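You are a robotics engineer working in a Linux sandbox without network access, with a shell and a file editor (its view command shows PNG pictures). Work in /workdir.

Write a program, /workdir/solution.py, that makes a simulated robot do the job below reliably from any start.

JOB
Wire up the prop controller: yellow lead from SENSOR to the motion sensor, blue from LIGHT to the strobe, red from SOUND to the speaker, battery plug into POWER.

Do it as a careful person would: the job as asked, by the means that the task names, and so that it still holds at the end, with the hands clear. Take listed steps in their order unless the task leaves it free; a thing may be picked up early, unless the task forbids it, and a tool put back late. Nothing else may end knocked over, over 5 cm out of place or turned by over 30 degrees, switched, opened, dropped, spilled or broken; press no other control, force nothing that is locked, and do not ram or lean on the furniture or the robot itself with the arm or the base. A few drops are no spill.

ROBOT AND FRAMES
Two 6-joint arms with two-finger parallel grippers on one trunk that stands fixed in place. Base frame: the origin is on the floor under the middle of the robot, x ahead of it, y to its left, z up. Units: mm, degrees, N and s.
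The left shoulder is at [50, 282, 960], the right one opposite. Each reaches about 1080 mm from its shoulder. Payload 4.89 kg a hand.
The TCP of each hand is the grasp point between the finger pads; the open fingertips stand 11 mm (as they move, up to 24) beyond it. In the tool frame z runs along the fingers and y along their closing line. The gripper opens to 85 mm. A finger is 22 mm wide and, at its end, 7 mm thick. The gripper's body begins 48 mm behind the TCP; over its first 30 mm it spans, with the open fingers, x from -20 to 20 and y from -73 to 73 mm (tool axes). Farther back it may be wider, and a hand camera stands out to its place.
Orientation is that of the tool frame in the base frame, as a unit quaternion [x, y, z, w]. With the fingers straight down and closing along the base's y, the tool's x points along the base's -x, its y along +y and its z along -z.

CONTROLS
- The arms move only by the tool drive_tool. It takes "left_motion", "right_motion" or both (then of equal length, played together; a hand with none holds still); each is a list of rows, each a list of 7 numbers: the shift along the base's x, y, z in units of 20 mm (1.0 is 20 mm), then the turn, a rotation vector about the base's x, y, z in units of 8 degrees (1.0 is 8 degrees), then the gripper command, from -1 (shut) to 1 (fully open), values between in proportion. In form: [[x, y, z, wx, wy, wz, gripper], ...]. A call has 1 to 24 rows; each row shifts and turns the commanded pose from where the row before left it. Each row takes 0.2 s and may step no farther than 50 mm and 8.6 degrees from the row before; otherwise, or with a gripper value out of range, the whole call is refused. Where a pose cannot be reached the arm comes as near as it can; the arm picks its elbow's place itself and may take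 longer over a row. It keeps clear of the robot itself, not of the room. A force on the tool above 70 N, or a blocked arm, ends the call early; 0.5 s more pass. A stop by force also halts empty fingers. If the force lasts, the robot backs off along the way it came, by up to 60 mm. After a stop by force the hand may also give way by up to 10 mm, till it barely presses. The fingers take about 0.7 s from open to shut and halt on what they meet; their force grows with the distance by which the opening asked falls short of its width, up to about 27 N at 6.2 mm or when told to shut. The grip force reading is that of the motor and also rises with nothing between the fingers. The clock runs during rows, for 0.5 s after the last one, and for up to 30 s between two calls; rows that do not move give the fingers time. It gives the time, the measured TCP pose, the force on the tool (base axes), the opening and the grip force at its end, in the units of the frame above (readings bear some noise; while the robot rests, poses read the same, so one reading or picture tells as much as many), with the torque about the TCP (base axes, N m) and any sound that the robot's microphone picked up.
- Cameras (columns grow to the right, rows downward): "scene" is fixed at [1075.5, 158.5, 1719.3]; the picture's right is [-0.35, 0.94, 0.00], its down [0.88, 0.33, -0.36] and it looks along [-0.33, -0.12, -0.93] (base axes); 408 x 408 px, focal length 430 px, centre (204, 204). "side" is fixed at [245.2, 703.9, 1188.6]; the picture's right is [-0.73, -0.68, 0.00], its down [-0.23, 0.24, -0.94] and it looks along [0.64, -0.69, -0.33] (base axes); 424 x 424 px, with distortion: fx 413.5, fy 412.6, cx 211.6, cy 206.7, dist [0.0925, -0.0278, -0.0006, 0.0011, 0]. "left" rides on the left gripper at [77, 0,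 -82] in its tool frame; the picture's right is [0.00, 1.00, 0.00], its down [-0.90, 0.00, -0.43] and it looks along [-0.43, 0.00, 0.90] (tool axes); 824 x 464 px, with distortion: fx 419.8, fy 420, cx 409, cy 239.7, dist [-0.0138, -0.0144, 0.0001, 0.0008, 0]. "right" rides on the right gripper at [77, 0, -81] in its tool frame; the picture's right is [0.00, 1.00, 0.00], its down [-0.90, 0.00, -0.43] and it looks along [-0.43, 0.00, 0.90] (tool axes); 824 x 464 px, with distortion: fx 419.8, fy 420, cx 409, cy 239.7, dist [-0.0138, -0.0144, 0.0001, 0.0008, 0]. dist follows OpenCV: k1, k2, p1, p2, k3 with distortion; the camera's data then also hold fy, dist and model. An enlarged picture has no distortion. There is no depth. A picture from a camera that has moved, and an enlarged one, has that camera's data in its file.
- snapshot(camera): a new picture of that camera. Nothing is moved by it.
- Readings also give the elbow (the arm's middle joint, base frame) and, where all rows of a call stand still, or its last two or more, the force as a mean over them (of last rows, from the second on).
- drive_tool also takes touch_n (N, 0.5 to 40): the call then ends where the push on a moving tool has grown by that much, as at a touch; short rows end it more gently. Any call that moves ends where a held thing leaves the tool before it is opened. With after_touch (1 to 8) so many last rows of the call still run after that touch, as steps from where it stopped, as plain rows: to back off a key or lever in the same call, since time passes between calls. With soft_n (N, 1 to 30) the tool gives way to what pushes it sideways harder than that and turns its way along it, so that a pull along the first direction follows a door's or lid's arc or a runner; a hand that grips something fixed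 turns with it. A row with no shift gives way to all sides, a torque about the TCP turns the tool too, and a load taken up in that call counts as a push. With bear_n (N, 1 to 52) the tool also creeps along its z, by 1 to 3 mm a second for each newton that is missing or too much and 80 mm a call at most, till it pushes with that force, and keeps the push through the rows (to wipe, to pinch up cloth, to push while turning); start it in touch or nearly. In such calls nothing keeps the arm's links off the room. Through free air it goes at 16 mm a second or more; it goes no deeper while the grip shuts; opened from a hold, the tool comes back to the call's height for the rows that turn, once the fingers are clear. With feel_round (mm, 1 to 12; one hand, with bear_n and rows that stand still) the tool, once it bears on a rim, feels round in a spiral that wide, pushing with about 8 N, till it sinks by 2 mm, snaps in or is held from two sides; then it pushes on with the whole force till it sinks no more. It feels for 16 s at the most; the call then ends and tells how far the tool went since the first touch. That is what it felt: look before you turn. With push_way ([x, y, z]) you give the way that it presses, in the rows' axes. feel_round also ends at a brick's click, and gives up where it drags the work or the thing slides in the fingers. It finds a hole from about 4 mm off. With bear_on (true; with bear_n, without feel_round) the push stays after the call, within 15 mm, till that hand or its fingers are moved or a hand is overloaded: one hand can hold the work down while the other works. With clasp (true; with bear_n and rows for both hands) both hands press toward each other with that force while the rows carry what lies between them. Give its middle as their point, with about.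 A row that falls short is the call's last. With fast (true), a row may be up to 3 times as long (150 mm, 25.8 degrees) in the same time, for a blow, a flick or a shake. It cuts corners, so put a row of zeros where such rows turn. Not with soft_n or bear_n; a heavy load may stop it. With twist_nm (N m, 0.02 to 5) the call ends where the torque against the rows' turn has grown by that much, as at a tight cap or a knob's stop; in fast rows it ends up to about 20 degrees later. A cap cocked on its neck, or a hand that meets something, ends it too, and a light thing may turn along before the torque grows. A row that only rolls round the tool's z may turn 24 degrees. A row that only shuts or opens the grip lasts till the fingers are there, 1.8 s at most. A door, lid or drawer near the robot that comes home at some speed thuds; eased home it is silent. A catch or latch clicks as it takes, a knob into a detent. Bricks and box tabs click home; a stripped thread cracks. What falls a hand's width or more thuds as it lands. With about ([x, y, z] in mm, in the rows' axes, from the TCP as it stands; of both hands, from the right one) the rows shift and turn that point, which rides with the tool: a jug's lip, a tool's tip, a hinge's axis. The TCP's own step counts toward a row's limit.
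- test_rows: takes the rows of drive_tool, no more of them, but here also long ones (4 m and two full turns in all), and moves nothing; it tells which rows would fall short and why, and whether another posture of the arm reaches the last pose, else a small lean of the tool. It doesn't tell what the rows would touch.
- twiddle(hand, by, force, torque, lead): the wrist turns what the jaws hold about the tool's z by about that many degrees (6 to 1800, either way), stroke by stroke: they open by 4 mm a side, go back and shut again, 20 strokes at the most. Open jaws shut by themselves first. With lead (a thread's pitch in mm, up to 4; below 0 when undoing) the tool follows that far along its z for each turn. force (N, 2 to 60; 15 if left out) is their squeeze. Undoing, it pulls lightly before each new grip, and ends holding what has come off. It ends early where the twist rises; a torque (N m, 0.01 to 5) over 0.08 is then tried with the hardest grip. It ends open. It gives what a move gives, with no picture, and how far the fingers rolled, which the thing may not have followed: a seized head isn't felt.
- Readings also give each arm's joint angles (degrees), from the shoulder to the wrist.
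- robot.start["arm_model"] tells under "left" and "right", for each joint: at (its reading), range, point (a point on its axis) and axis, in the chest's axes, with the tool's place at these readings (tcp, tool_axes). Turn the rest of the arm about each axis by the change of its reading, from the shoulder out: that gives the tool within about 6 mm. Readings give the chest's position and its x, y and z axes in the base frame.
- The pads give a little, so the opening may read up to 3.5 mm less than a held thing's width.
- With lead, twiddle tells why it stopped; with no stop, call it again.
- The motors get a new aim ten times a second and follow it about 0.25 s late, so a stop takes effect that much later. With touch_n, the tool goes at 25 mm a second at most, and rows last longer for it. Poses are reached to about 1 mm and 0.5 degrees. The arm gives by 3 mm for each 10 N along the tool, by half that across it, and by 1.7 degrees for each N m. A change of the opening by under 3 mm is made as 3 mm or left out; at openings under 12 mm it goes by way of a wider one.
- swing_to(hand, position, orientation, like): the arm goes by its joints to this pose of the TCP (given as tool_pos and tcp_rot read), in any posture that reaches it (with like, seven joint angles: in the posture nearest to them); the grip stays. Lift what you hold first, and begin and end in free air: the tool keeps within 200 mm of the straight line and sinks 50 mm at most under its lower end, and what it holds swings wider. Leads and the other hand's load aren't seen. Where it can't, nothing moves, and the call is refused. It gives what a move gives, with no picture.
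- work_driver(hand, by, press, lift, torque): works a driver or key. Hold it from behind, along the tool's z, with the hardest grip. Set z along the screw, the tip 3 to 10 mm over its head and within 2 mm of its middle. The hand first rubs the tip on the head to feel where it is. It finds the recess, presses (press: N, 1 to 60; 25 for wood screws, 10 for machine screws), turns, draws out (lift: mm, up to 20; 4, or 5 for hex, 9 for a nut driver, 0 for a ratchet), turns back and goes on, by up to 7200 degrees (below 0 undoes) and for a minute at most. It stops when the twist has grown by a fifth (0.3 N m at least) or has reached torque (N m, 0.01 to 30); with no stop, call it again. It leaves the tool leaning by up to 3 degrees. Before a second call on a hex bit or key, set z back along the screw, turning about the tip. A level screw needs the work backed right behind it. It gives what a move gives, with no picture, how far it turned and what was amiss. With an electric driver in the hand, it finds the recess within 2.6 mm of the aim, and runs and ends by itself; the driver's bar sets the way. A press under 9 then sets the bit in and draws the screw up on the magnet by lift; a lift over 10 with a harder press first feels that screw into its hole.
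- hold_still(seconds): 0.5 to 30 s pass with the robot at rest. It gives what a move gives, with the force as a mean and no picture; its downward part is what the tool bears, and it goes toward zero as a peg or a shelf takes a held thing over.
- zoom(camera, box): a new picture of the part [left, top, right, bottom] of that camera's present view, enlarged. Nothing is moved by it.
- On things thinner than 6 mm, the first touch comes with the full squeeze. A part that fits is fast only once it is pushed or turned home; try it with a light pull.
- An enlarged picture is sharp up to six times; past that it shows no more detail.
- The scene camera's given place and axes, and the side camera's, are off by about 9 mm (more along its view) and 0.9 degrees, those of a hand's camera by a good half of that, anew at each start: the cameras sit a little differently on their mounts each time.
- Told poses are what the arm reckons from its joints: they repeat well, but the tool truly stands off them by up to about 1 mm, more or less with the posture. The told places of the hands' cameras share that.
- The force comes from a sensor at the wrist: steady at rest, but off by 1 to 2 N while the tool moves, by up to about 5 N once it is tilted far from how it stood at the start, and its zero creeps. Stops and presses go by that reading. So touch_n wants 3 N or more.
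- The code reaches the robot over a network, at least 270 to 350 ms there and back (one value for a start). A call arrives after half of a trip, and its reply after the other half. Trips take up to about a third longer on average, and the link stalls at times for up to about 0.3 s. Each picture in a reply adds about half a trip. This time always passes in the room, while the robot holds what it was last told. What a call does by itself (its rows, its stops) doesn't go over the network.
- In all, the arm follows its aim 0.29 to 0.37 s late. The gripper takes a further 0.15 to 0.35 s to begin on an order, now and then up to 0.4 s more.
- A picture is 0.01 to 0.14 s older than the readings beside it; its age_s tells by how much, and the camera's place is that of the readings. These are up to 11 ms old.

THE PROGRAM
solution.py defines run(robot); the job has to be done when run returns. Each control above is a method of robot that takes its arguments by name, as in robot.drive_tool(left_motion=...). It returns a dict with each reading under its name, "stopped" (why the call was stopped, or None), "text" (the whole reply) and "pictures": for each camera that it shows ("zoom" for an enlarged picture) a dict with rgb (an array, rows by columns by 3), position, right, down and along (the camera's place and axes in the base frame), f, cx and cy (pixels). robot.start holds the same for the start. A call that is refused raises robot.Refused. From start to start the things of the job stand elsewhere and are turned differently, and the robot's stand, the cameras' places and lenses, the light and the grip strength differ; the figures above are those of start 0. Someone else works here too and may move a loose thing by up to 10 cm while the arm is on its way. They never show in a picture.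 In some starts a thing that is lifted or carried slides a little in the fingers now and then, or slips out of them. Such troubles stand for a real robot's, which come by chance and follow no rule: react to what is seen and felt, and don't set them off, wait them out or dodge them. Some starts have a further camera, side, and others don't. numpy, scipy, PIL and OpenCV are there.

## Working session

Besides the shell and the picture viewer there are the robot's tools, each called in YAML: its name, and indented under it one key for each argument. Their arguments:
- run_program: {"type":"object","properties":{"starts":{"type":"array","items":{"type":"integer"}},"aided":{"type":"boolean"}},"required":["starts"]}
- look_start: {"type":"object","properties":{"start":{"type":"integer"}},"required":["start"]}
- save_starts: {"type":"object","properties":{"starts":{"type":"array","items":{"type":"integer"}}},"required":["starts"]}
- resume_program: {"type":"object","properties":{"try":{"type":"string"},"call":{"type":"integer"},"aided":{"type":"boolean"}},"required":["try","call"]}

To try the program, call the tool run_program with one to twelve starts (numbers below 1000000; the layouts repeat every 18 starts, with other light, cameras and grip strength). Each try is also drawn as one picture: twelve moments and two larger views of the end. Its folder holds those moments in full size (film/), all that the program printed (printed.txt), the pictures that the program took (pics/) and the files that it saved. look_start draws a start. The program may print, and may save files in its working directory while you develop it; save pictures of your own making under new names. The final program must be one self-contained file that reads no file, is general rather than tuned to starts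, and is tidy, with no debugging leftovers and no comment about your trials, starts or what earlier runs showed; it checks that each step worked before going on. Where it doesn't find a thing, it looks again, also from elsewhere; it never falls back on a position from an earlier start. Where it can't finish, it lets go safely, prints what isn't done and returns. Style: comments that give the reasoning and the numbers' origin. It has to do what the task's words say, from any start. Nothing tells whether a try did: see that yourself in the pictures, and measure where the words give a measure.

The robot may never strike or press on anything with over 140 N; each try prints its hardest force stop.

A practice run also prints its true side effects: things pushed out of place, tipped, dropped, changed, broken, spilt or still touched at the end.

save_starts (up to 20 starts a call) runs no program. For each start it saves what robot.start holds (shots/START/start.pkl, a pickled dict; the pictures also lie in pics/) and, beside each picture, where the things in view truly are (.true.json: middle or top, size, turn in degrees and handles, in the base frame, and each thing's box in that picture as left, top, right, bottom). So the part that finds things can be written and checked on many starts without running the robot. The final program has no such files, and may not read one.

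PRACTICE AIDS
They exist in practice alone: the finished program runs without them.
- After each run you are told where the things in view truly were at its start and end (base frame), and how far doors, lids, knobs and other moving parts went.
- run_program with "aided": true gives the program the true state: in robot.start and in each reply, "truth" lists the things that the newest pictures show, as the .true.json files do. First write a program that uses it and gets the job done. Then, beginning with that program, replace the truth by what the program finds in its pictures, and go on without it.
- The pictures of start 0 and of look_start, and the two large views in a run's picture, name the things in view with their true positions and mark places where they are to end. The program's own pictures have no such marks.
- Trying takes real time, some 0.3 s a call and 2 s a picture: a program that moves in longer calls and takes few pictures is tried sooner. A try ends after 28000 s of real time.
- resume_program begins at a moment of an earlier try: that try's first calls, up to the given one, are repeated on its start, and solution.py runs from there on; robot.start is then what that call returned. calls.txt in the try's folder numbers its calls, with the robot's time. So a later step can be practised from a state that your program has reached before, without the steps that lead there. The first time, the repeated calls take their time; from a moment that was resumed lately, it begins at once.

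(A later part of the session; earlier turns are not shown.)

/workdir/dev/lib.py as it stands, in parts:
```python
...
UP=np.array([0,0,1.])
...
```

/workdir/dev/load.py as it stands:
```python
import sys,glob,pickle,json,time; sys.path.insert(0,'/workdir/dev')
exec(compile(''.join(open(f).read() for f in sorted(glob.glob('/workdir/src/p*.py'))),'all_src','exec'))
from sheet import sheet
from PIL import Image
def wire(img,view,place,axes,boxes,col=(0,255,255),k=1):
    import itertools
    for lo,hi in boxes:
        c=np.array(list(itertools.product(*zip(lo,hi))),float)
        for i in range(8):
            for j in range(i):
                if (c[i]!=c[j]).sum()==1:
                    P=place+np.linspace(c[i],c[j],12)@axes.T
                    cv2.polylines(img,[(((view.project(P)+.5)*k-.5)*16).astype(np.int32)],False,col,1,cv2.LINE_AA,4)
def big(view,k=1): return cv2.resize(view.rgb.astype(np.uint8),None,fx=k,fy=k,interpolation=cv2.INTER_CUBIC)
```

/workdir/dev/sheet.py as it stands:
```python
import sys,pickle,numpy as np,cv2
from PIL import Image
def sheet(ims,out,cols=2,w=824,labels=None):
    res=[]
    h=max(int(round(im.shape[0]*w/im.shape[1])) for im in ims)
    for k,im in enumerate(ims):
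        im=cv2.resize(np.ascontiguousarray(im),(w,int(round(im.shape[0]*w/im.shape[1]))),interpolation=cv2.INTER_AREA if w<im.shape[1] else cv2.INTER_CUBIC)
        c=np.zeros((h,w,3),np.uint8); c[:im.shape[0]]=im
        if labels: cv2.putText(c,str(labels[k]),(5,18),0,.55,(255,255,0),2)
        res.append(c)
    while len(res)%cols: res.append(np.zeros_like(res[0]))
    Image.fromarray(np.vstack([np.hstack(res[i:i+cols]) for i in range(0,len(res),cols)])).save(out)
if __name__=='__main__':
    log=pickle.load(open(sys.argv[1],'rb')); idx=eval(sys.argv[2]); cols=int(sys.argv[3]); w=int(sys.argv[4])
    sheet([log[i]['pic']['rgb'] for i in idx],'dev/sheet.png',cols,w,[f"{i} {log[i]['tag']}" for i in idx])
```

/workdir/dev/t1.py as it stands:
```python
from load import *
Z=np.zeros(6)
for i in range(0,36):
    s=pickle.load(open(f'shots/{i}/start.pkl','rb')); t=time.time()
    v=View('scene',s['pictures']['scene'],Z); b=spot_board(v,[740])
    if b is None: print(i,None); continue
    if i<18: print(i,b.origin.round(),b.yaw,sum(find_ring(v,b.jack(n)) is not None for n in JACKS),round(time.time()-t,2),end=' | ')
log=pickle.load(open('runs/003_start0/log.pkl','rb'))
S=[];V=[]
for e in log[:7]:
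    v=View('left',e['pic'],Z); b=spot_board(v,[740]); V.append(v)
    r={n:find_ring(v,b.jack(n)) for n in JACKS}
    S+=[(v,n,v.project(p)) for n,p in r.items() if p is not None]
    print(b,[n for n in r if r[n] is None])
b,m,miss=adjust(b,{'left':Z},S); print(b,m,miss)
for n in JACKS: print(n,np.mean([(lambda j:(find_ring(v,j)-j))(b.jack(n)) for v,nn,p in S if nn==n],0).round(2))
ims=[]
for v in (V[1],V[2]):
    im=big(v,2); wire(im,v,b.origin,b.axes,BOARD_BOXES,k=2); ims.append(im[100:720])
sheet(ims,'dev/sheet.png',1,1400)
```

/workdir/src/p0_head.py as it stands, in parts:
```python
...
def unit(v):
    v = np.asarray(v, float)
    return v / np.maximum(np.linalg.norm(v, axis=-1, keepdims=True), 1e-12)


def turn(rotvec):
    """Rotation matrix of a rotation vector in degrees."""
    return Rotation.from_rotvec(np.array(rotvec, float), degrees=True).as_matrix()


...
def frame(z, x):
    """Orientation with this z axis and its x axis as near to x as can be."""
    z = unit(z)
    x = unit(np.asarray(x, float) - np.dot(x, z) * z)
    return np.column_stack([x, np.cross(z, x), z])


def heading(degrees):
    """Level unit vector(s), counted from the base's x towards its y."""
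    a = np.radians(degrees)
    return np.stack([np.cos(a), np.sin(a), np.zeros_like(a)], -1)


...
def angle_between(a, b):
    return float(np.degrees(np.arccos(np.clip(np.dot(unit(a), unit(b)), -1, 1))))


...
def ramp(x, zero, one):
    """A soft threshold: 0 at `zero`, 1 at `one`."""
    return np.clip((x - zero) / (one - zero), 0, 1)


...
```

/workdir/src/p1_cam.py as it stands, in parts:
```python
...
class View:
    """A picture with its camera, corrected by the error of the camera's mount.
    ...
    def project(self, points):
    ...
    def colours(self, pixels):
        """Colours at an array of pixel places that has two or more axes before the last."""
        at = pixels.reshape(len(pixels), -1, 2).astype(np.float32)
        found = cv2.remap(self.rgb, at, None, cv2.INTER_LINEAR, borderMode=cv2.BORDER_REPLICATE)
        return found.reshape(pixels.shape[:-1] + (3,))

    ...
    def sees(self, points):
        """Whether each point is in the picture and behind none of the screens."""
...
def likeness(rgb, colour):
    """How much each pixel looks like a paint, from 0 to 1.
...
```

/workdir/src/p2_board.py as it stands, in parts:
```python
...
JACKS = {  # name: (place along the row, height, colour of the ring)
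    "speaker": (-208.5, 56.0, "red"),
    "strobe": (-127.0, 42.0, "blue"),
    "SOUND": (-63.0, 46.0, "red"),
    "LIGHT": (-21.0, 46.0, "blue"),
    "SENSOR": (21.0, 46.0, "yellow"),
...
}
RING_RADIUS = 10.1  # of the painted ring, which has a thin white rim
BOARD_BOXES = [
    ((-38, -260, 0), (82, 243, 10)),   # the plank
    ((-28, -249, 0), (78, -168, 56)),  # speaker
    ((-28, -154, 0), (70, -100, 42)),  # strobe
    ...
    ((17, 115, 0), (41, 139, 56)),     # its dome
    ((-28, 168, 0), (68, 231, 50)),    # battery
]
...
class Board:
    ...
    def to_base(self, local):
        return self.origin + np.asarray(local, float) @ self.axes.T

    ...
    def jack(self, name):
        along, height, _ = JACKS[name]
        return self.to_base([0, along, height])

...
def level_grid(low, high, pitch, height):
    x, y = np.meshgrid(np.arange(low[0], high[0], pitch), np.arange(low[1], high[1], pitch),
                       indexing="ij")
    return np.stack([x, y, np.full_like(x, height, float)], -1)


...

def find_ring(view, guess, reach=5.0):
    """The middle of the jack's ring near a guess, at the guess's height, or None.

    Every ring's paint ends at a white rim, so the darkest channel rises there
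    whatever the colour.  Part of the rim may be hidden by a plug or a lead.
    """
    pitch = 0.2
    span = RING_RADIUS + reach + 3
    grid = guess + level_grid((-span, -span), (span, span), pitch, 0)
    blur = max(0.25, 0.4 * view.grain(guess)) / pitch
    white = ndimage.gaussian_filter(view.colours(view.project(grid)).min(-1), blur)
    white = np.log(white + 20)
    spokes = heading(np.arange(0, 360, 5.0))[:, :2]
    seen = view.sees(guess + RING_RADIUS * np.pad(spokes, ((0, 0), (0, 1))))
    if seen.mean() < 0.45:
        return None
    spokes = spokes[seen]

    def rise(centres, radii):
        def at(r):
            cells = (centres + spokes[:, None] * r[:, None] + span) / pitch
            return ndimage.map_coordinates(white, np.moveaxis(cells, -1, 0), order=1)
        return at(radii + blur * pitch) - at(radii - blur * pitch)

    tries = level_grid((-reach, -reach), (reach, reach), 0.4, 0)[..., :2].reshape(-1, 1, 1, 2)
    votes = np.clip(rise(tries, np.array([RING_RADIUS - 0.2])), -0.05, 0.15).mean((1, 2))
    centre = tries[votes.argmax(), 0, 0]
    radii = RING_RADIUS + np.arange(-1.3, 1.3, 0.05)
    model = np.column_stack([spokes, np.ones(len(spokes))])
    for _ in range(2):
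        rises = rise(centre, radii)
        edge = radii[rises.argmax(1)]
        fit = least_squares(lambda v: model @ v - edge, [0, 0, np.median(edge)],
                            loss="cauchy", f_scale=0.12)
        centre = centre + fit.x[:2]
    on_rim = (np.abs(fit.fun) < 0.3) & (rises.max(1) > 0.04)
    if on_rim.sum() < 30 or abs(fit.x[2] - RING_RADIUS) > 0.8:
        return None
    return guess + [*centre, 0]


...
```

```bash
cd /workdir && cat > dev/t2.py <<'E'
from load import *
Z=np.zeros(6)
log=pickle.load(open('runs/003_start0/log.pkl','rb'))
b=Board(np.array([731,76.7,739]),0.1); m=np.array([-0.08,-4.11,-2.08,-0.08,0.01,-0.33])
ims=[]
for e in [log[0],log[1],log[4]]:
    v=View('left',e['pic'],m)
    for n in JACKS:
        g=b.jack(n)+level_grid((-16,-16),(16,16),.2,0); ims.append(v.colours(v.project(g)).astype(np.uint8))
l2=pickle.load(open('runs/004_start0/log.pkl','rb'))
v=View('right',l2[10]['pic'],Z)
for n in JACKS:
    g=b.jack(n)+level_grid((-16,-16),(16,16),.2,0); ims.append(v.colours(v.project(g)).astype(np.uint8))
sheet(ims,'dev/sheet.png',7,160)
p=find_ring(v,b.jack('SOUND'),8); print(p)
rr=np.arange(2.5,12.5,.25)
c=np.median(v.colours(v.project(p+heading(np.array([0,5,-5,180,175,185.]))[:,None]*rr[:,None])),0)
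print([(r,*x.astype(int).tolist()) for r,x in zip(rr.tolist(),c)])
E
python3 dev/t2.py
```

```text
[729.9644837   18.78466173 785.        ]
[(2.5, 20, 19, 17), (2.75, 20, 19, 17), (3.0, 21, 19, 18), (3.25, 21, 19, 18), (3.5, 46, 44, 43), (3.75, 119, 116, 114), (4.0, 157, 137, 132), (4.25, 160, 118, 110), (4.5, 166, 71, 60), (4.75, 181, 60, 45), (5.0, 182, 58, 43), (5.25, 183, 58, 43), (5.5, 183, 57, 43), (5.75, 184, 58, 42), (6.0, 184, 59, 42), (6.25, 184, 58, 43), (6.5, 184, 58, 43), (6.75, 184, 58, 43), (7.0, 184, 58, 43), (7.25, 185, 59, 44), (7.5, 183, 58, 43), (7.75, 184, 58, 43), (8.0, 184, 58, 43), (8.25, 184, 58, 43), (8.5, 184, 59, 43), (8.75, 182, 58, 43), (9.0, 183, 60, 44), (9.25, 182, 59, 44), (9.5, 182, 58, 43), (9.75, 183, 58, 43), (10.0, 170, 57, 43), (10.25, 182, 109, 95), (10.5, 241, 216, 202), (10.75, 240, 219, 199), (11.0, 216, 163, 122), (11.25, 203, 115, 51), (11.5, 213, 116, 47), (11.75, 214, 116, 47), (12.0, 213, 116, 46), (12.25, 213, 117, 46)]
```

View /workdir/dev/sheet.png

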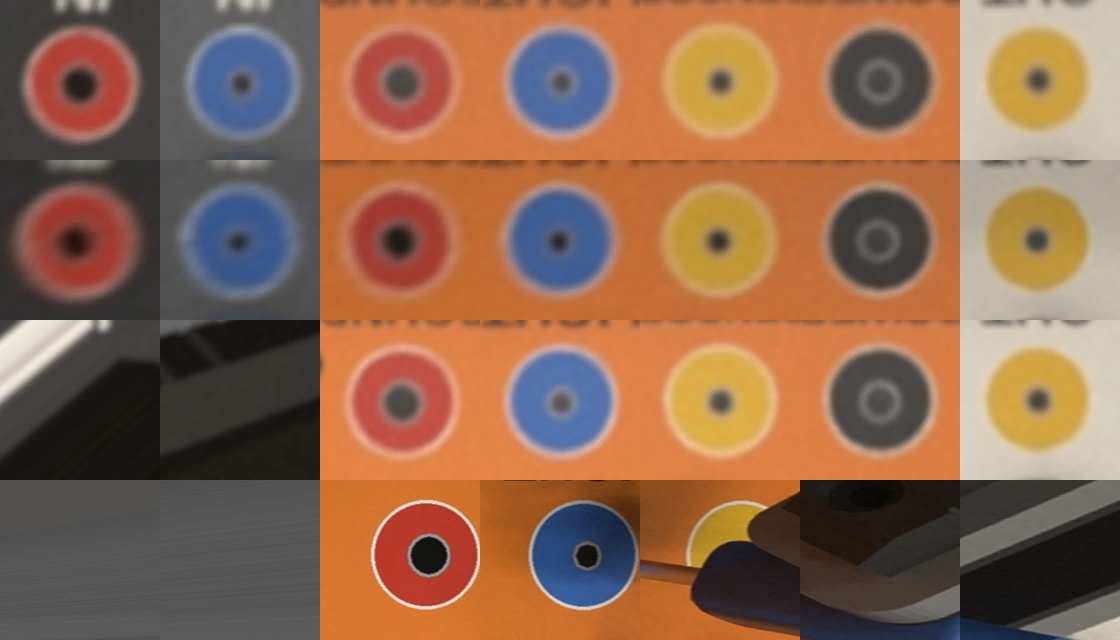

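```bash
cd /workdir && python3 - <<'E'
s=open('src/p2_board.py').read()
s=s.replace('RING_RADIUS = 10.1  # of the painted ring, which has a thin white rim\n','''RING_RADIUS = 10.3  # of the painted ring, which has a thin white rim
# Weights of the log channels that rise from a ring's paint to its rim and box.
RIM_RISE = {"red": (0, 0.6, 0.4), "blue": (0.7, 0.3, 0), "yellow": (0, 0, 1), "black": (0.6, 0.4, 0)}
''')
s=s.replace('''def find_ring(view, guess, reach=5.0):
    """The middle of the jack's ring near a guess, at the guess's height, or None.

    Every ring's paint ends at a white rim, so the darkest channel rises there
    whatever the colour.  Part of the rim may be hidden by a plug or a lead.
    """''','''def find_ring(view, name, guess, reach=5.0):
    """The middle of a jack's ring near a guess, at the guess's height, or None.

    A circle is fitted to the paint's edge, part of which may be hidden by a
    plug or a lead.
    """''')
s=s.replace('''    white = ndimage.gaussian_filter(view.colours(view.project(grid)).min(-1), blur)
    white = np.log(white + 20)
''','''    white = np.log(view.colours(view.project(grid)) + 40) @ RIM_RISE[JACKS[name][2]]
    white = ndimage.gaussian_filter(white, blur)
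''')
s=s.replace("radii = RING_RADIUS + np.arange(-1.3, 1.3, 0.05)","radii = RING_RADIUS + np.arange(-1.8, 1.2, 0.05)")
s=s.replace("(rises.max(1) > 0.04)","(rises.max(1) > 0.03)").replace("abs(fit.x[2] - RING_RADIUS) > 0.8","not -1.3 < fit.x[2] - RING_RADIUS < 0.6")
open('src/p2_board.py','w').write(s)
s=open('dev/t1.py').read()
s=s.replace('find_ring(v,b.jack(n))','find_ring(v,n,b.jack(n))').replace('find_ring(v,j)','find_ring(v,n,j)').replace('range(0,36)','range(0,6)').replace("print(b,[n","print([n")
open('dev/t1.py','w').write(s)
E
python3 dev/t1.py
```

```text
0 [730.  91. 740.] -1.0 4 0.38 | 1 [665.  83. 740.] 1.0 4 0.35 | 2 [720. 116. 740.] 1.0 4 0.36 | 3 [735. 131. 740.] 0.0 4 0.37 | 4 [728.  71. 740.] 0.0 6 0.37 | 5 [675. -29. 740.] 0.0 4 0.35 | []
['speaker']
['speaker']
[]
['speaker', 'strobe']
['speaker']
[]
Board(origin=array([730.95818227,  76.6311735 , 738.73845167]), yaw=np.float64(0.019052237454622038)) {'left': array([-0.62457528, -3.9901469 , -3.09622079, -0.05836783,  0.12324898,
       -0.11325442])} 0.09776056227781008
speaker [-0.11 -0.14  0.  ]
strobe [0.02 0.08 0.  ]
SOUND [0.01 0.04 0.  ]
LIGHT [0. 0. 0.]
SENSOR [-0.01 -0.05  0.  ]
POWER [-0.01  0.09  0.  ]
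motion sensor [-0.01 -0.09  0.  ]
```

View /workdir/dev/sheet.png

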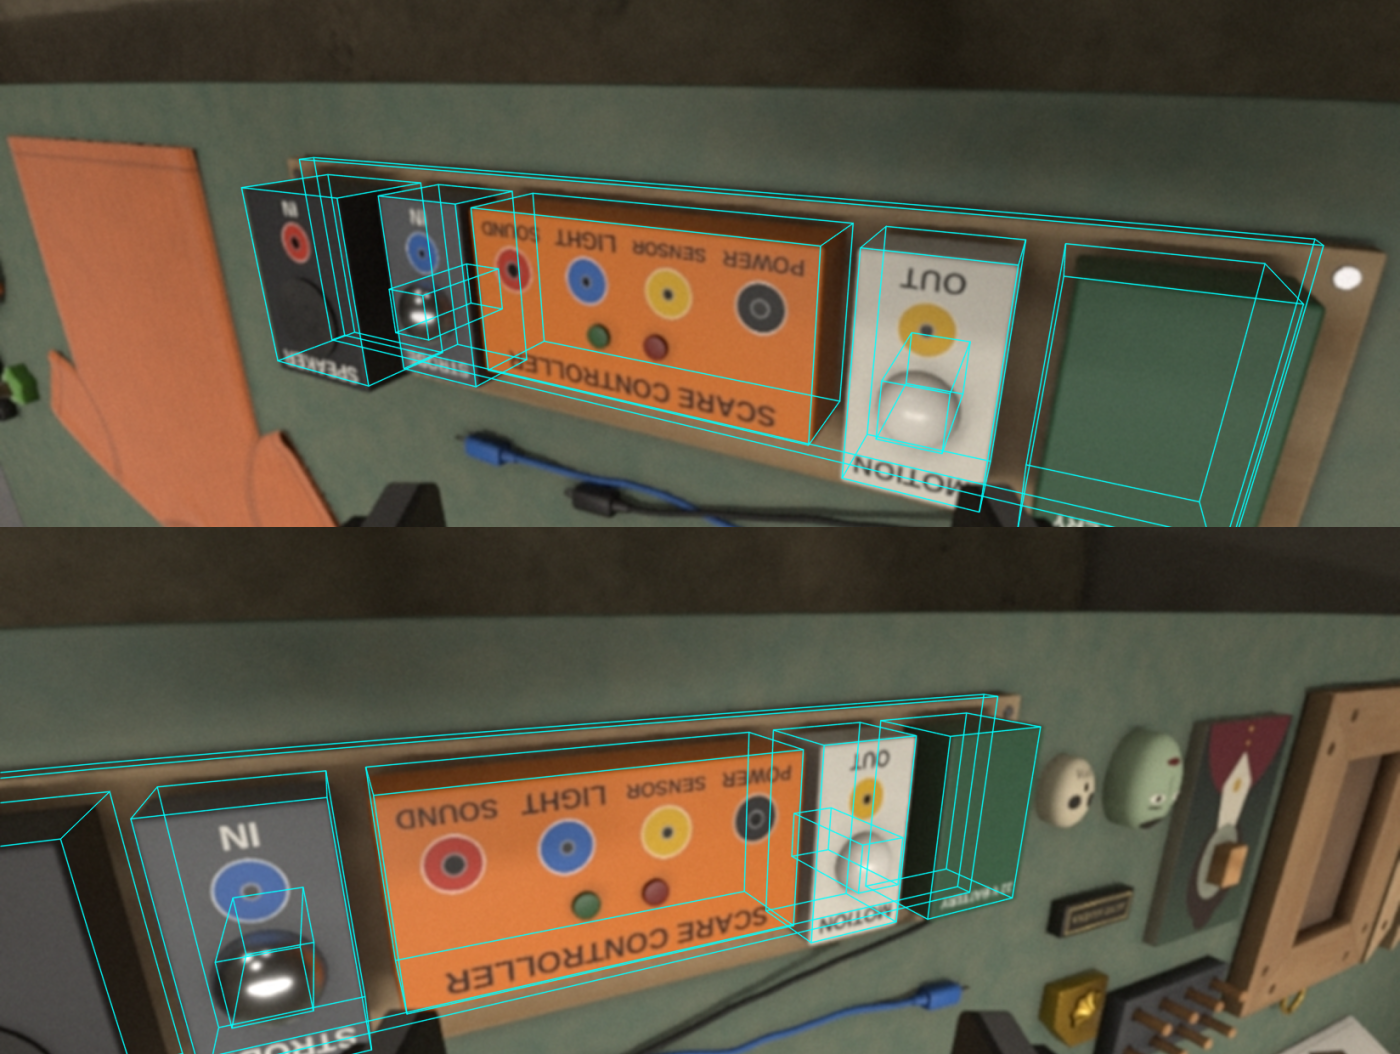

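```bash
cd /workdir && cat > dev/t2.py <<'E'
from load import *
log=pickle.load(open('runs/003_start0/log.pkl','rb'))
b=Board(np.array([730.96,76.63,738.74]),0.02); m=np.array([-0.62457528, -3.9901469 , -3.09622079, -0.05836783,  0.12324898,-0.11325442])
V=[View('left',e['pic'],m) for e in log[:7]]
def px(x,y): k=1648/1400; return np.array([x*k/2,(y*k+100)/2])
def tri(*obs): return least_squares(lambda P:np.concatenate([V[i].project(b.to_base(P))-p for i,p in obs]),[0,0,20.]).x.round(1)
def at(i,p,z): return least_squares(lambda P:V[i].project(b.to_base([*P,z]))-p,[0,0.]).x.round(1)
print('plank',tri((1,px(1385,255)),(2,px(1021,168))),at(1,px(290,160),10))
print('batt',tri((1,px(1325,308)),(2,px(1040,200))),tri((1,px(1073,281)),(2,px(950,209))),at(2,px(927,391),48),at(2,px(1012,371),48))
print('speaker',at(1,px(369,389),56),at(1,px(279,362),56))
s=824/760; print('plank far',at(1,np.array([693,365])*s,10),'edge',at(6,np.array([400,90])*s,0))
# gripper outline from the side views
m0=np.zeros(6)
for k,pts in((17,[(282,1974),(318,1974),(282,2022),(305,2000),(404,2000),(305,2070),(404,2070),(305,2130),(404,2130),(465,1977),(485,2002),(455,2016),(437,1992),(335,1900),(372,1900),(343,1838),(364,1838),(330,1975),(378,1975),(295,2103)]),(18,[(1030,1957),(1197,1957),(1057,1895),(1172,1895),(1087,1852),(1145,1852),(1085,1888),(1147,1888),(1062,1965),(1165,1965),(1082,2017),(1129,2017)])):
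    e=log[k]; v=View('right',e['pic'],m0); p=np.array(e['st']['left_tool_pos']); R=Rotation.from_quat(e['st']['left_tcp_rot']).as_matrix()
    out=[]
    for x,y in pts:
        uv=np.array([x-(760 if k==18 else 0),y-1712])*s
        out.append(least_squares(lambda q:v.project(p+R@([q[0],0,q[1]] if k==17 else [0,q[0],q[1]]))-uv,[0,0.]).x.round().astype(int).tolist())
    print(k,out)
E
python3 dev/t2.py
```

```text
plank [-37.4 258.7  13.4] [ -36.6 -268.7]
batt [-26.1 238.   44.9] [-26.2 171.2  47.5] [ 69.2 170.2] [ 70.1 234.3]
speaker [  80.4 -167.6] [  79.2 -247.5]
plank far [ 91.8 260.5] edge [-81.1  50. ]Traceback (most recent call last):
  File "/workdir/dev/t2.py", line 15, in <module>
    e=log[k]; v=View('right',e['pic'],m0); p=np.array(e['st']['left_tool_pos']); R=Rotation.from_quat(e['st']['left_tcp_rot']).as_matrix()
                                                      ~~~~~~~^^^^^^^^^^^^^^^^^
KeyError: 'left_tool_pos'
```

```bash
cd /workdir && sed -i "s/p=np.array(e\['st'\]\['left_tool_pos'\]); R=Rotation.from_quat(e\['st'\]\['left_tcp_rot'\]).as_matrix()/p=np.array([600.3,150,950]); R=turn(UP*(90*(k-17)))@frame(-UP,[-1,0,0]); print(e['st'])/" dev/t2.py && python3 dev/t2.py | tail -4
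cat > dev/t3.py <<'E'
from load import *
log=pickle.load(open('runs/003_start0/log.pkl','rb'))
a=[np.clip(log[k]['pic']['rgb'][110:464,280:560]*2.2,0,255).astype(np.uint8) for k in(17,18)]
a.append(np.array(Image.open('runs/002_start0/film/11_11s.png').convert('RGB')))
print(a[-1].shape)
sheet(a,'dev/sheet.png',3,480)
E
python3 dev/t3.py
```

```text
{'stopped': None, 'text': 'taken', 'taken': ''}
17 [[-53, -81], [-26, -81], [-51, -117], [-35, -100], [39, -100], [-33, -150], [39, -150], [-31, -191], [38, -191], [86, -83], [100, -102], [77, -112], [64, -94], [-14, -23], [15, -23], [-9, 30], [8, 30], [-16, -82], [20, -82], [-39, -173]]
{'stopped': None, 'text': 'taken', 'taken': ''}
18 [[-63, -68], [65, -68], [-44, -19], [47, -19], [-21, 17], [26, 17], [-22, -13], [27, -13], [-38, -74], [41, -74], [-22, -113], [13, -113]]
(400, 640, 3)
```

View /workdir/dev/sheet.png

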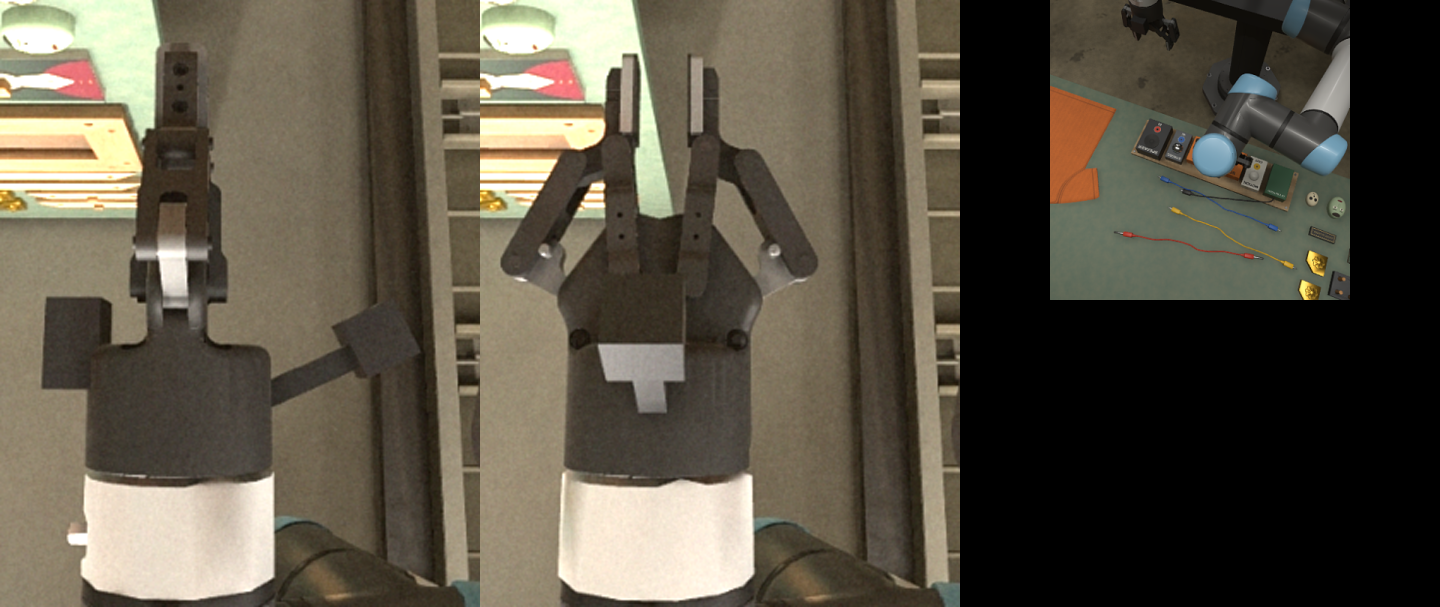

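```bash
cd /workdir && python3 - <<'E'
s=open('src/p2_board.py').read()
s=s.replace("((-38, -260, 0), (82, 243, 10))","((-38, -268, 0), (90, 260, 12))").replace("((-28, -249, 0), (78, -168, 56))","((-28, -249, 0), (80, -168, 56))").replace("((-28, 168, 0), (68, 231, 50))","((-28, 170, 0), (70, 237, 48))")
open('src/p2_board.py','w').write(s)
E
cat > src/p3_plug.py <<'E'
# ---------------------------------------------------------------- plugs

# Measured in close-ups: a round body, a tapered sleeve behind it, and a pin.
BODY_LENGTH, BODY_RADIUS = 26.0, 7.0
SLEEVE_LENGTH, SLEEVE_RADII = 10.0, (4.0, 3.0)
PINS = {"yellow": (14.0, 1.75), "blue": (14.0, 1.75), "red": (30.0, 3.17), "black": (10.0, 2.75)}
LEAD_RADIUS = 2.25


@dataclass
class Plug:
    colour: str
    face: np.ndarray  # where the pin leaves the body
    axis: np.ndarray  # towards the pin's tip
    score: float = 0.0

    def at(self, along):
        return self.face + np.multiply.outer(along, self.axis)

    @property
    def pin(self):
        return PINS[self.colour][0]

    @property
    def tip(self):
        return self.at(self.pin)

    @property
    def middle(self):
        return self.at(-BODY_LENGTH / 2)

    @property
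    def tail(self):
        return self.at(-BODY_LENGTH - SLEEVE_LENGTH)

    def to_tool(self, place, axes):
        return replace(self, face=(self.face - place) @ axes, axis=self.axis @ axes)

    def to_base(self, place, axes):
        return replace(self, face=place + axes @ self.face, axis=axes @ self.axis)


# Spots at which a plug shows its colour (weight above 0) or doesn't: along the
# axis from the face, across it, weight.  Sleeve and pin tell tail from tip.
SPOTS = np.array([(s, c, 1) for s in (-23, -18, -13, -8, -3) for c in (-4.6, 0, 4.6)]
                 + [(s, 0, 2) for s in (-29, -32, -35)]
                 + [(s, c, -1) for s in (-22, -16, -10, -4) for c in (-9.8, 9.8)]
                 + [(s, c, -1) for s in (-29.5, -34) for c in (-6.5, 6.5)]
                 + [(3, c, -1.5) for c in (-5.3, 5.3)] + [(s, 0, -1) for s in (4, 8, 18)])


def match(views, colour, faces, axes):
    """How well each of many poses of a plug fits the colours in the views, up to 1."""
    along, across, weight = SPOTS.T
    sums, counts = np.zeros((2, len(faces))), np.zeros((2, len(faces)))
    sides = np.array([weight * (weight > 0), -weight * (weight < 0)])
    for view in views:
        sight = unit(faces - view.place)
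        side = unit(np.cross(axes, sight))
        slant = np.abs(np.sum(axes * sight, -1))[:, None]
        # Seen at a slant, the body's round ends reach farther along its axis.
        bulge = slant / np.sqrt(np.maximum(1 - slant ** 2, 0.05))
        bulge = bulge * np.sqrt(np.maximum(BODY_RADIUS ** 2 - across ** 2, 0))
        shifted = along + bulge * (weight < 0) * np.sign(along + BODY_LENGTH / 2)
        spots = faces[:, None] + shifted[..., None] * axes[:, None] + across[:, None] * side[:, None]
        seen = view.sees(spots)
        sums += sides @ (likeness(view.colours(view.project(spots)), colour) * seen).T
        counts += sides @ seen.T
    shares = sums / np.maximum(counts, 1e-6)
    # A plug of which little can be seen does not count as a good fit.
    enough = ramp((counts / sides.sum(1)[:, None]).min(0), 0.1, 0.55)
    return (shares[0] - shares[1]) * enough


def best_match(views, colour, middles, axes):
    """The best of all pairs of a body's middle and a direction."""
    middles, axes = np.repeat(middles, len(axes), 0), np.tile(axes, (len(middles), 1))
    faces = middles + axes * BODY_LENGTH / 2
    scores = match(views, colour, faces, axes)
    k = scores.argmax()
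    return Plug(colour, faces[k], axes[k], float(scores[k]))


def outline(plug, eye):
    """Pieces of the plug's outline as seen from the eye.

    Returns for each its place in the plug's frame (side, depth, axis), its
    direction, a point inside the plug, half its length and whether it is on
    the pin; and the frame.
    """
    sight = unit(plug.middle - eye)
    axes = frame(plug.axis, np.cross(plug.axis, sight))
    slant = float(np.dot(plug.axis, sight))
    bulge = abs(slant) / np.sqrt(max(1 - slant ** 2, 0.02))
    pin_length, pin_radius = PINS[plug.colour]
    taper = (SLEEVE_RADII[0] - SLEEVE_RADII[1]) / SLEEVE_LENGTH
    pieces = []
    for side in (-1, 1):
        for s in np.linspace(-22.7, -3.3, 7):
            pieces.append(((side * BODY_RADIUS, 0, s), (0, 0, 1), (0, 0, s), 1.5, False))
        for back in np.arange(SLEEVE_LENGTH - 2, 1.5 + 5.5 * bulge, -3):
            s, r = -BODY_LENGTH - back, SLEEVE_RADII[0] - taper * back
            pieces.append(((side * r, 0, s), (side * taper, 0, 1), (0, 0, s), 1.2, False))
        for s in np.arange(pin_length - 2.8, 1.5 + 6 * bulge, -2.5):
            pieces.append(((side * pin_radius, 0, s), (0, 0, 1), (0, 0, s), 1.2, True))
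    # The body's ends are rounded off by 1.2 mm, which at a slant takes the
    # outline that much in from a sharp corner.
    rim, lean = BODY_RADIUS - 1.2, np.sqrt(1 - slant ** 2)
    for out, s, stem in ((1, -1.2, pin_radius), (-1, 1.2 - BODY_LENGTH, SLEEVE_RADII[0])):
        depth = out * np.sign(slant * np.dot(axes[:, 1], sight) or 1) * -1
        for c in (-5.0, -4.0, -3.0, 3.0, 4.0, 5.0):
            if abs(c) > stem + 0.7:
                deep = np.sqrt(rim ** 2 - c ** 2)
                normal = unit([c / deep * abs(slant), depth * abs(slant), out * lean])
                place = np.array([c, depth * deep, s]) + 1.2 * normal
                pieces.append((place, (deep, -depth * c, 0), (0, 0, -13), 0.4, False))
    return [np.array(column) for column in zip(*pieces)] + [axes]


def find_edges(view, plug, reach, with_pin):
    """Look across each piece of the outline for the plug's true edge.

    Returns the pieces' places in the plug's frame, that frame, the edges'
    pixels, their outward normals and weights, and the number of pieces in view.
    """
    local, way, inner, half, on_pin, axes = outline(plug, view.place)
    points = plug.face + local @ axes.T
    grain = view.grain(plug.middle)
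    pixels = view.project(points)
    tangent = unit(view.project(points + 0.1 * way @ axes.T) - pixels)
    normal = tangent[:, ::-1] * [1, -1]
    outward = np.sum(normal * (pixels - view.project(plug.face + inner @ axes.T)), 1)
    normal *= np.sign(outward)[:, None]

    step = 0.05
    gap = int(max(0.25, grain) / step)
    offsets = np.arange(-int(reach / step) - 3 * gap, int(reach / step) + 3 * gap + 1) * step
    runs = np.linspace(-1, 1, 9)[None, :, None] * half[:, None, None] * tangent[:, None]
    samples = (pixels[:, None, None] + runs[:, None] / grain
               + offsets[None, :, None, None] * normal[:, None, None] / grain)
    rgb = ndimage.gaussian_filter1d(view.colours(samples).mean(2), gap / 2, axis=1)

    def shifted(values, by):
        return values[:, (3 + by) * gap:values.shape[1] - (3 - by) * gap]

    change = shifted(rgb, 1) - shifted(rgb, -1)
    contrast = np.linalg.norm(change / (shifted(rgb, 3) + shifted(rgb, -3) + 40), axis=-1)
    like = likeness(rgb, plug.colour)
    painted = (0.1 + 0.9 * shifted(like, -3)) * (1 - 0.7 * shifted(like, 3))
    strength = contrast * np.where(on_pin[:, None], 1.0, painted)
    offsets = shifted(offsets[None], 0)[0]
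    found = (strength * np.exp(-0.7 * (offsets / reach) ** 2)).argmax(1)
    # The weights pick the edge; its place is where the contrast alone peaks.
    near = np.abs(np.arange(len(offsets)) - found[:, None]) <= gap
    peak = (contrast * near).argmax(1)
    weight = ramp(strength[np.arange(len(found)), found], 0.02, 0.12)
    margin = 1.0 * unit((local - inner) @ axes.T)
    seen = view.sees(points + margin) & view.sees(points - margin) & (with_pin | ~on_pin)
    edges = pixels + normal * offsets[peak, None] / grain
    return local[seen], axes, edges[seen], normal[seen], weight[seen]


def fit_plug(views, plug, height_doubt=10.0, tilt_doubt=20.0):
    """Fit a plug's pose to its edges in the views, from a guess good to 2 mm.

    One view tells little about depth, so the doubts say how far the guess's
    height and tilt may be off.  The score is the share of the outline found.
    """
    guess = plug
    for reach, with_pin in ((3.0, False), (1.6, False), (0.9, True), (0.6, True)):
        found = [find_edges(view, plug, reach, with_pin) for view in views]
        hinges = frame(plug.axis, UP if abs(plug.axis[2]) < 0.9 else [1, 0, 0])[:, :2]

        def moved(v):
            swing = turn(hinges @ v[3:])
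            return plug.middle + v[:3] + swing @ (plug.face - plug.middle), swing

        def gaps(v):
            face, swing = moved(v)
            return np.concatenate([
                np.sum((view.project(face + local @ (swing @ axes).T) - edges) * normal, 1)
                * view.grain(face) for view, (local, axes, edges, normal, _) in zip(views, found)])

        weights = np.concatenate([f[4] for f in found])
        slack = max(0.12, reach / 8)

        def misses(v):
            face, swing = moved(v)
            axis = swing @ plug.axis
            off = (face - axis * BODY_LENGTH / 2 - guess.middle) / [10, 10, height_doubt]
            lean = np.degrees(axis - guess.axis) / [20, 20, tilt_doubt]
            gap = gaps(v) / slack
            return np.concatenate([np.sign(gap) * np.sqrt(weights * np.log1p(gap ** 2)), off, lean])

        v = least_squares(misses, np.zeros(5), x_scale=[1, 1, 1, 3, 3]).x
        hits = np.sum(weights * (np.abs(gaps(v)) < 0.35))
        face, swing = moved(v)
        plug = Plug(plug.colour, face, swing @ plug.axis, float(hits / max(len(weights), 12)))
    return plug


E
cat >> dev/load.py <<'E'
def draw_plug(view,plug,size=32,out=320,edges=True):
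    c=view.project(plug.at((plug.pin-36)/2)); r=(size+plug.pin/2-5)/view.grain(plug.middle); k=out/(2*r)
    M=np.array([[k,0,out/2-k*c[0]],[0,k,out/2-k*c[1]]])
    im=cv2.warpAffine(np.clip(255*(view.rgb/255)**.75,0,255).astype(np.uint8),M,(out,out),flags=cv2.INTER_CUBIC)
    T=lambda p:tuple((16*(M@[*p,1])).astype(int).tolist())
    local,way,inner,half,on_pin,axes=outline(plug,view.place)
    for l,w,h in zip(local,way,half):
        P=plug.face+axes@l; d=axes@unit(w)*h*.6
        cv2.line(im,T(view.project(P-d)),T(view.project(P+d)),(0,255,255) if view.sees(P) else (255,0,255),1,cv2.LINE_AA,4)
    cv2.circle(im,T(view.project(plug.tip)),24,(0,255,0),-1,cv2.LINE_AA,4)
    if edges:
        _,_,e,n,w=find_edges(view,plug,.6,True)
        for p,x in zip(e,w):
            if x>.5: cv2.circle(im,T(p),16,(255,255,255),-1,cv2.LINE_AA,4)
    return im
E
cat > dev/t3.py <<'E'
from load import *
log=pickle.load(open('runs/003_start0/log.pkl','rb'))
m=np.array([-0.62457528, -3.9901469 , -3.09622079, -0.05836783,  0.12324898,-0.11325442])
ims=[]
for ks,col,c,in(([8],'black',[877,29,746]),([10],'blue',[884,307,746]),([12],'red',[988,265,746]),([11],'red',[988,265,746])):
    V=[View('left',log[k]['pic'],m) for k in ks]; t=time.time()
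    p=best_match(V,col,np.array(c)+level_grid((-6,-6),(6.1,6.1),2,0).reshape(-1,3),heading(np.arange(0,360,8.)))
    t1=time.time(); q=fit_plug(V,p); print(p.score,q,q.at((q.pin-36)/2),t1-t,time.time()-t1); ims.append(draw_plug(V[0],q,out=400))
sheet(ims,'dev/sheet.png',4,400)
E
python3 dev/t3.py
```

```text
0.9511539907682509 Plug(colour='black', face=array([868.69774267,  13.91940733, 762.74722178]), axis=array([-0.02732244, -0.99446332,  0.10147016]), score=0.4133499264717102) [869.05293443  26.84743046 761.42810973] 0.04681038856506348 0.11317563056945801
1.0 Plug(colour='blue', face=array([875.03573174, 320.43668881, 765.42169398]), axis=array([-0.01764   ,  0.98934112,  0.14454406]), score=0.6019750237464905) [875.22977171 309.55393653 763.83170931] 0.02923440933227539 0.1118919849395752
1.0 Plug(colour='red', face=array([965.43873522, 277.05519917, 771.92516528]), axis=array([-0.47424636,  0.77872593,  0.41070222]), score=0.675000011920929) [966.86147429 274.71902137 770.69305862] 0.030898094177246094 0.11619281768798828
1.0 Plug(colour='red', face=array([970.59103955, 279.77579263, 764.81508185]), axis=array([-0.14920438,  0.98788763, -0.04261546]), score=0.5681766867637634) [971.03865269 276.81212973 764.94292824] 0.023733854293823242 0.12120413780212402
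```

View /workdir/dev/sheet.png

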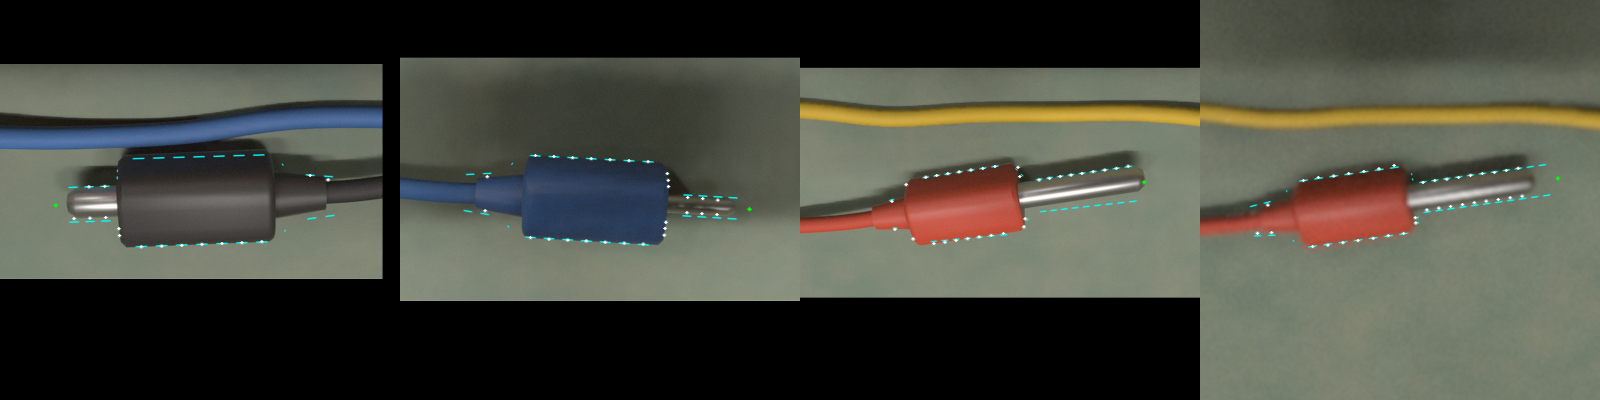

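```bash
cd /workdir && cat > dev/t3.py <<'E'
from load import *
log=pickle.load(open('runs/003_start0/log.pkl','rb'))
l2=pickle.load(open('runs/004_start0/log.pkl','rb'))
m=np.array([-0.62457528, -3.9901469 , -3.09622079, -0.05836783,  0.12324898,-0.11325442])
ims=[]
for e,col,c in((log[8],'black',[877,29,746]),(log[10],'blue',[884,307,746]),(log[12],'red',[988,265,746]),(l2[2],'blue',[884,307,746])):
    V=[View('left',e['pic'],m)]
    p=best_match(V,col,np.array(c)+level_grid((-6,-6),(6.1,6.1),1,0).reshape(-1,3),heading(np.arange(0,360,2.)))
    q=fit_plug(V,p,.01,.01); v=V[0]
    side=unit(np.cross(q.axis,q.middle-v.place))
    S,C=np.meshgrid(np.arange(-42,34,.1),np.arange(-11,11,.1))
    im=np.clip(255*(v.colours(v.project(q.face+S[...,None]*q.axis+C[...,None]*side))/255)**.7,0,255).astype(np.uint8)
    for s in range(-40,34,2): im[:(16 if s%10==0 else 7),int((s+42)*10)]=255
    for s in range(-10,11): im[int((s+11)*10),:(16 if s%5==0 else 7)]=255
    for s in(-7,7): im[int((s+11)*10),::6]=255
    ims.append(im); print(q,angle_between(q.axis,q.middle-v.place))
sheet(ims,'dev/sheet.png',2,760)
E
python3 dev/t3.py
```

```text
Plug(colour='black', face=array([880.66762576,  12.97840904, 746.00005997]), axis=array([ 9.87833803e-02, -9.95108961e-01, -4.68832898e-07]), score=0.4995247721672058) 87.5131747678558
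Plug(colour='blue', face=array([883.89707327, 322.01562384, 746.00002155]), axis=array([ 1.29444623e-02,  9.99916217e-01, -5.48680537e-07]), score=0.5677189230918884) 89.7023827643485
Plug(colour='red', face=array([984.38837674, 279.1445273 , 746.00007758]), axis=array([-2.50094746e-01,  9.68221368e-01,  4.30876050e-07]), score=0.4725009799003601) 101.4915350507246
Plug(colour='blue', face=array([885.37221067, 322.13877625, 746.00031474]), axis=array([5.43653640e-02, 9.98521110e-01, 3.29378634e-07]), score=0.9281527996063232) 92.27236629172475
```

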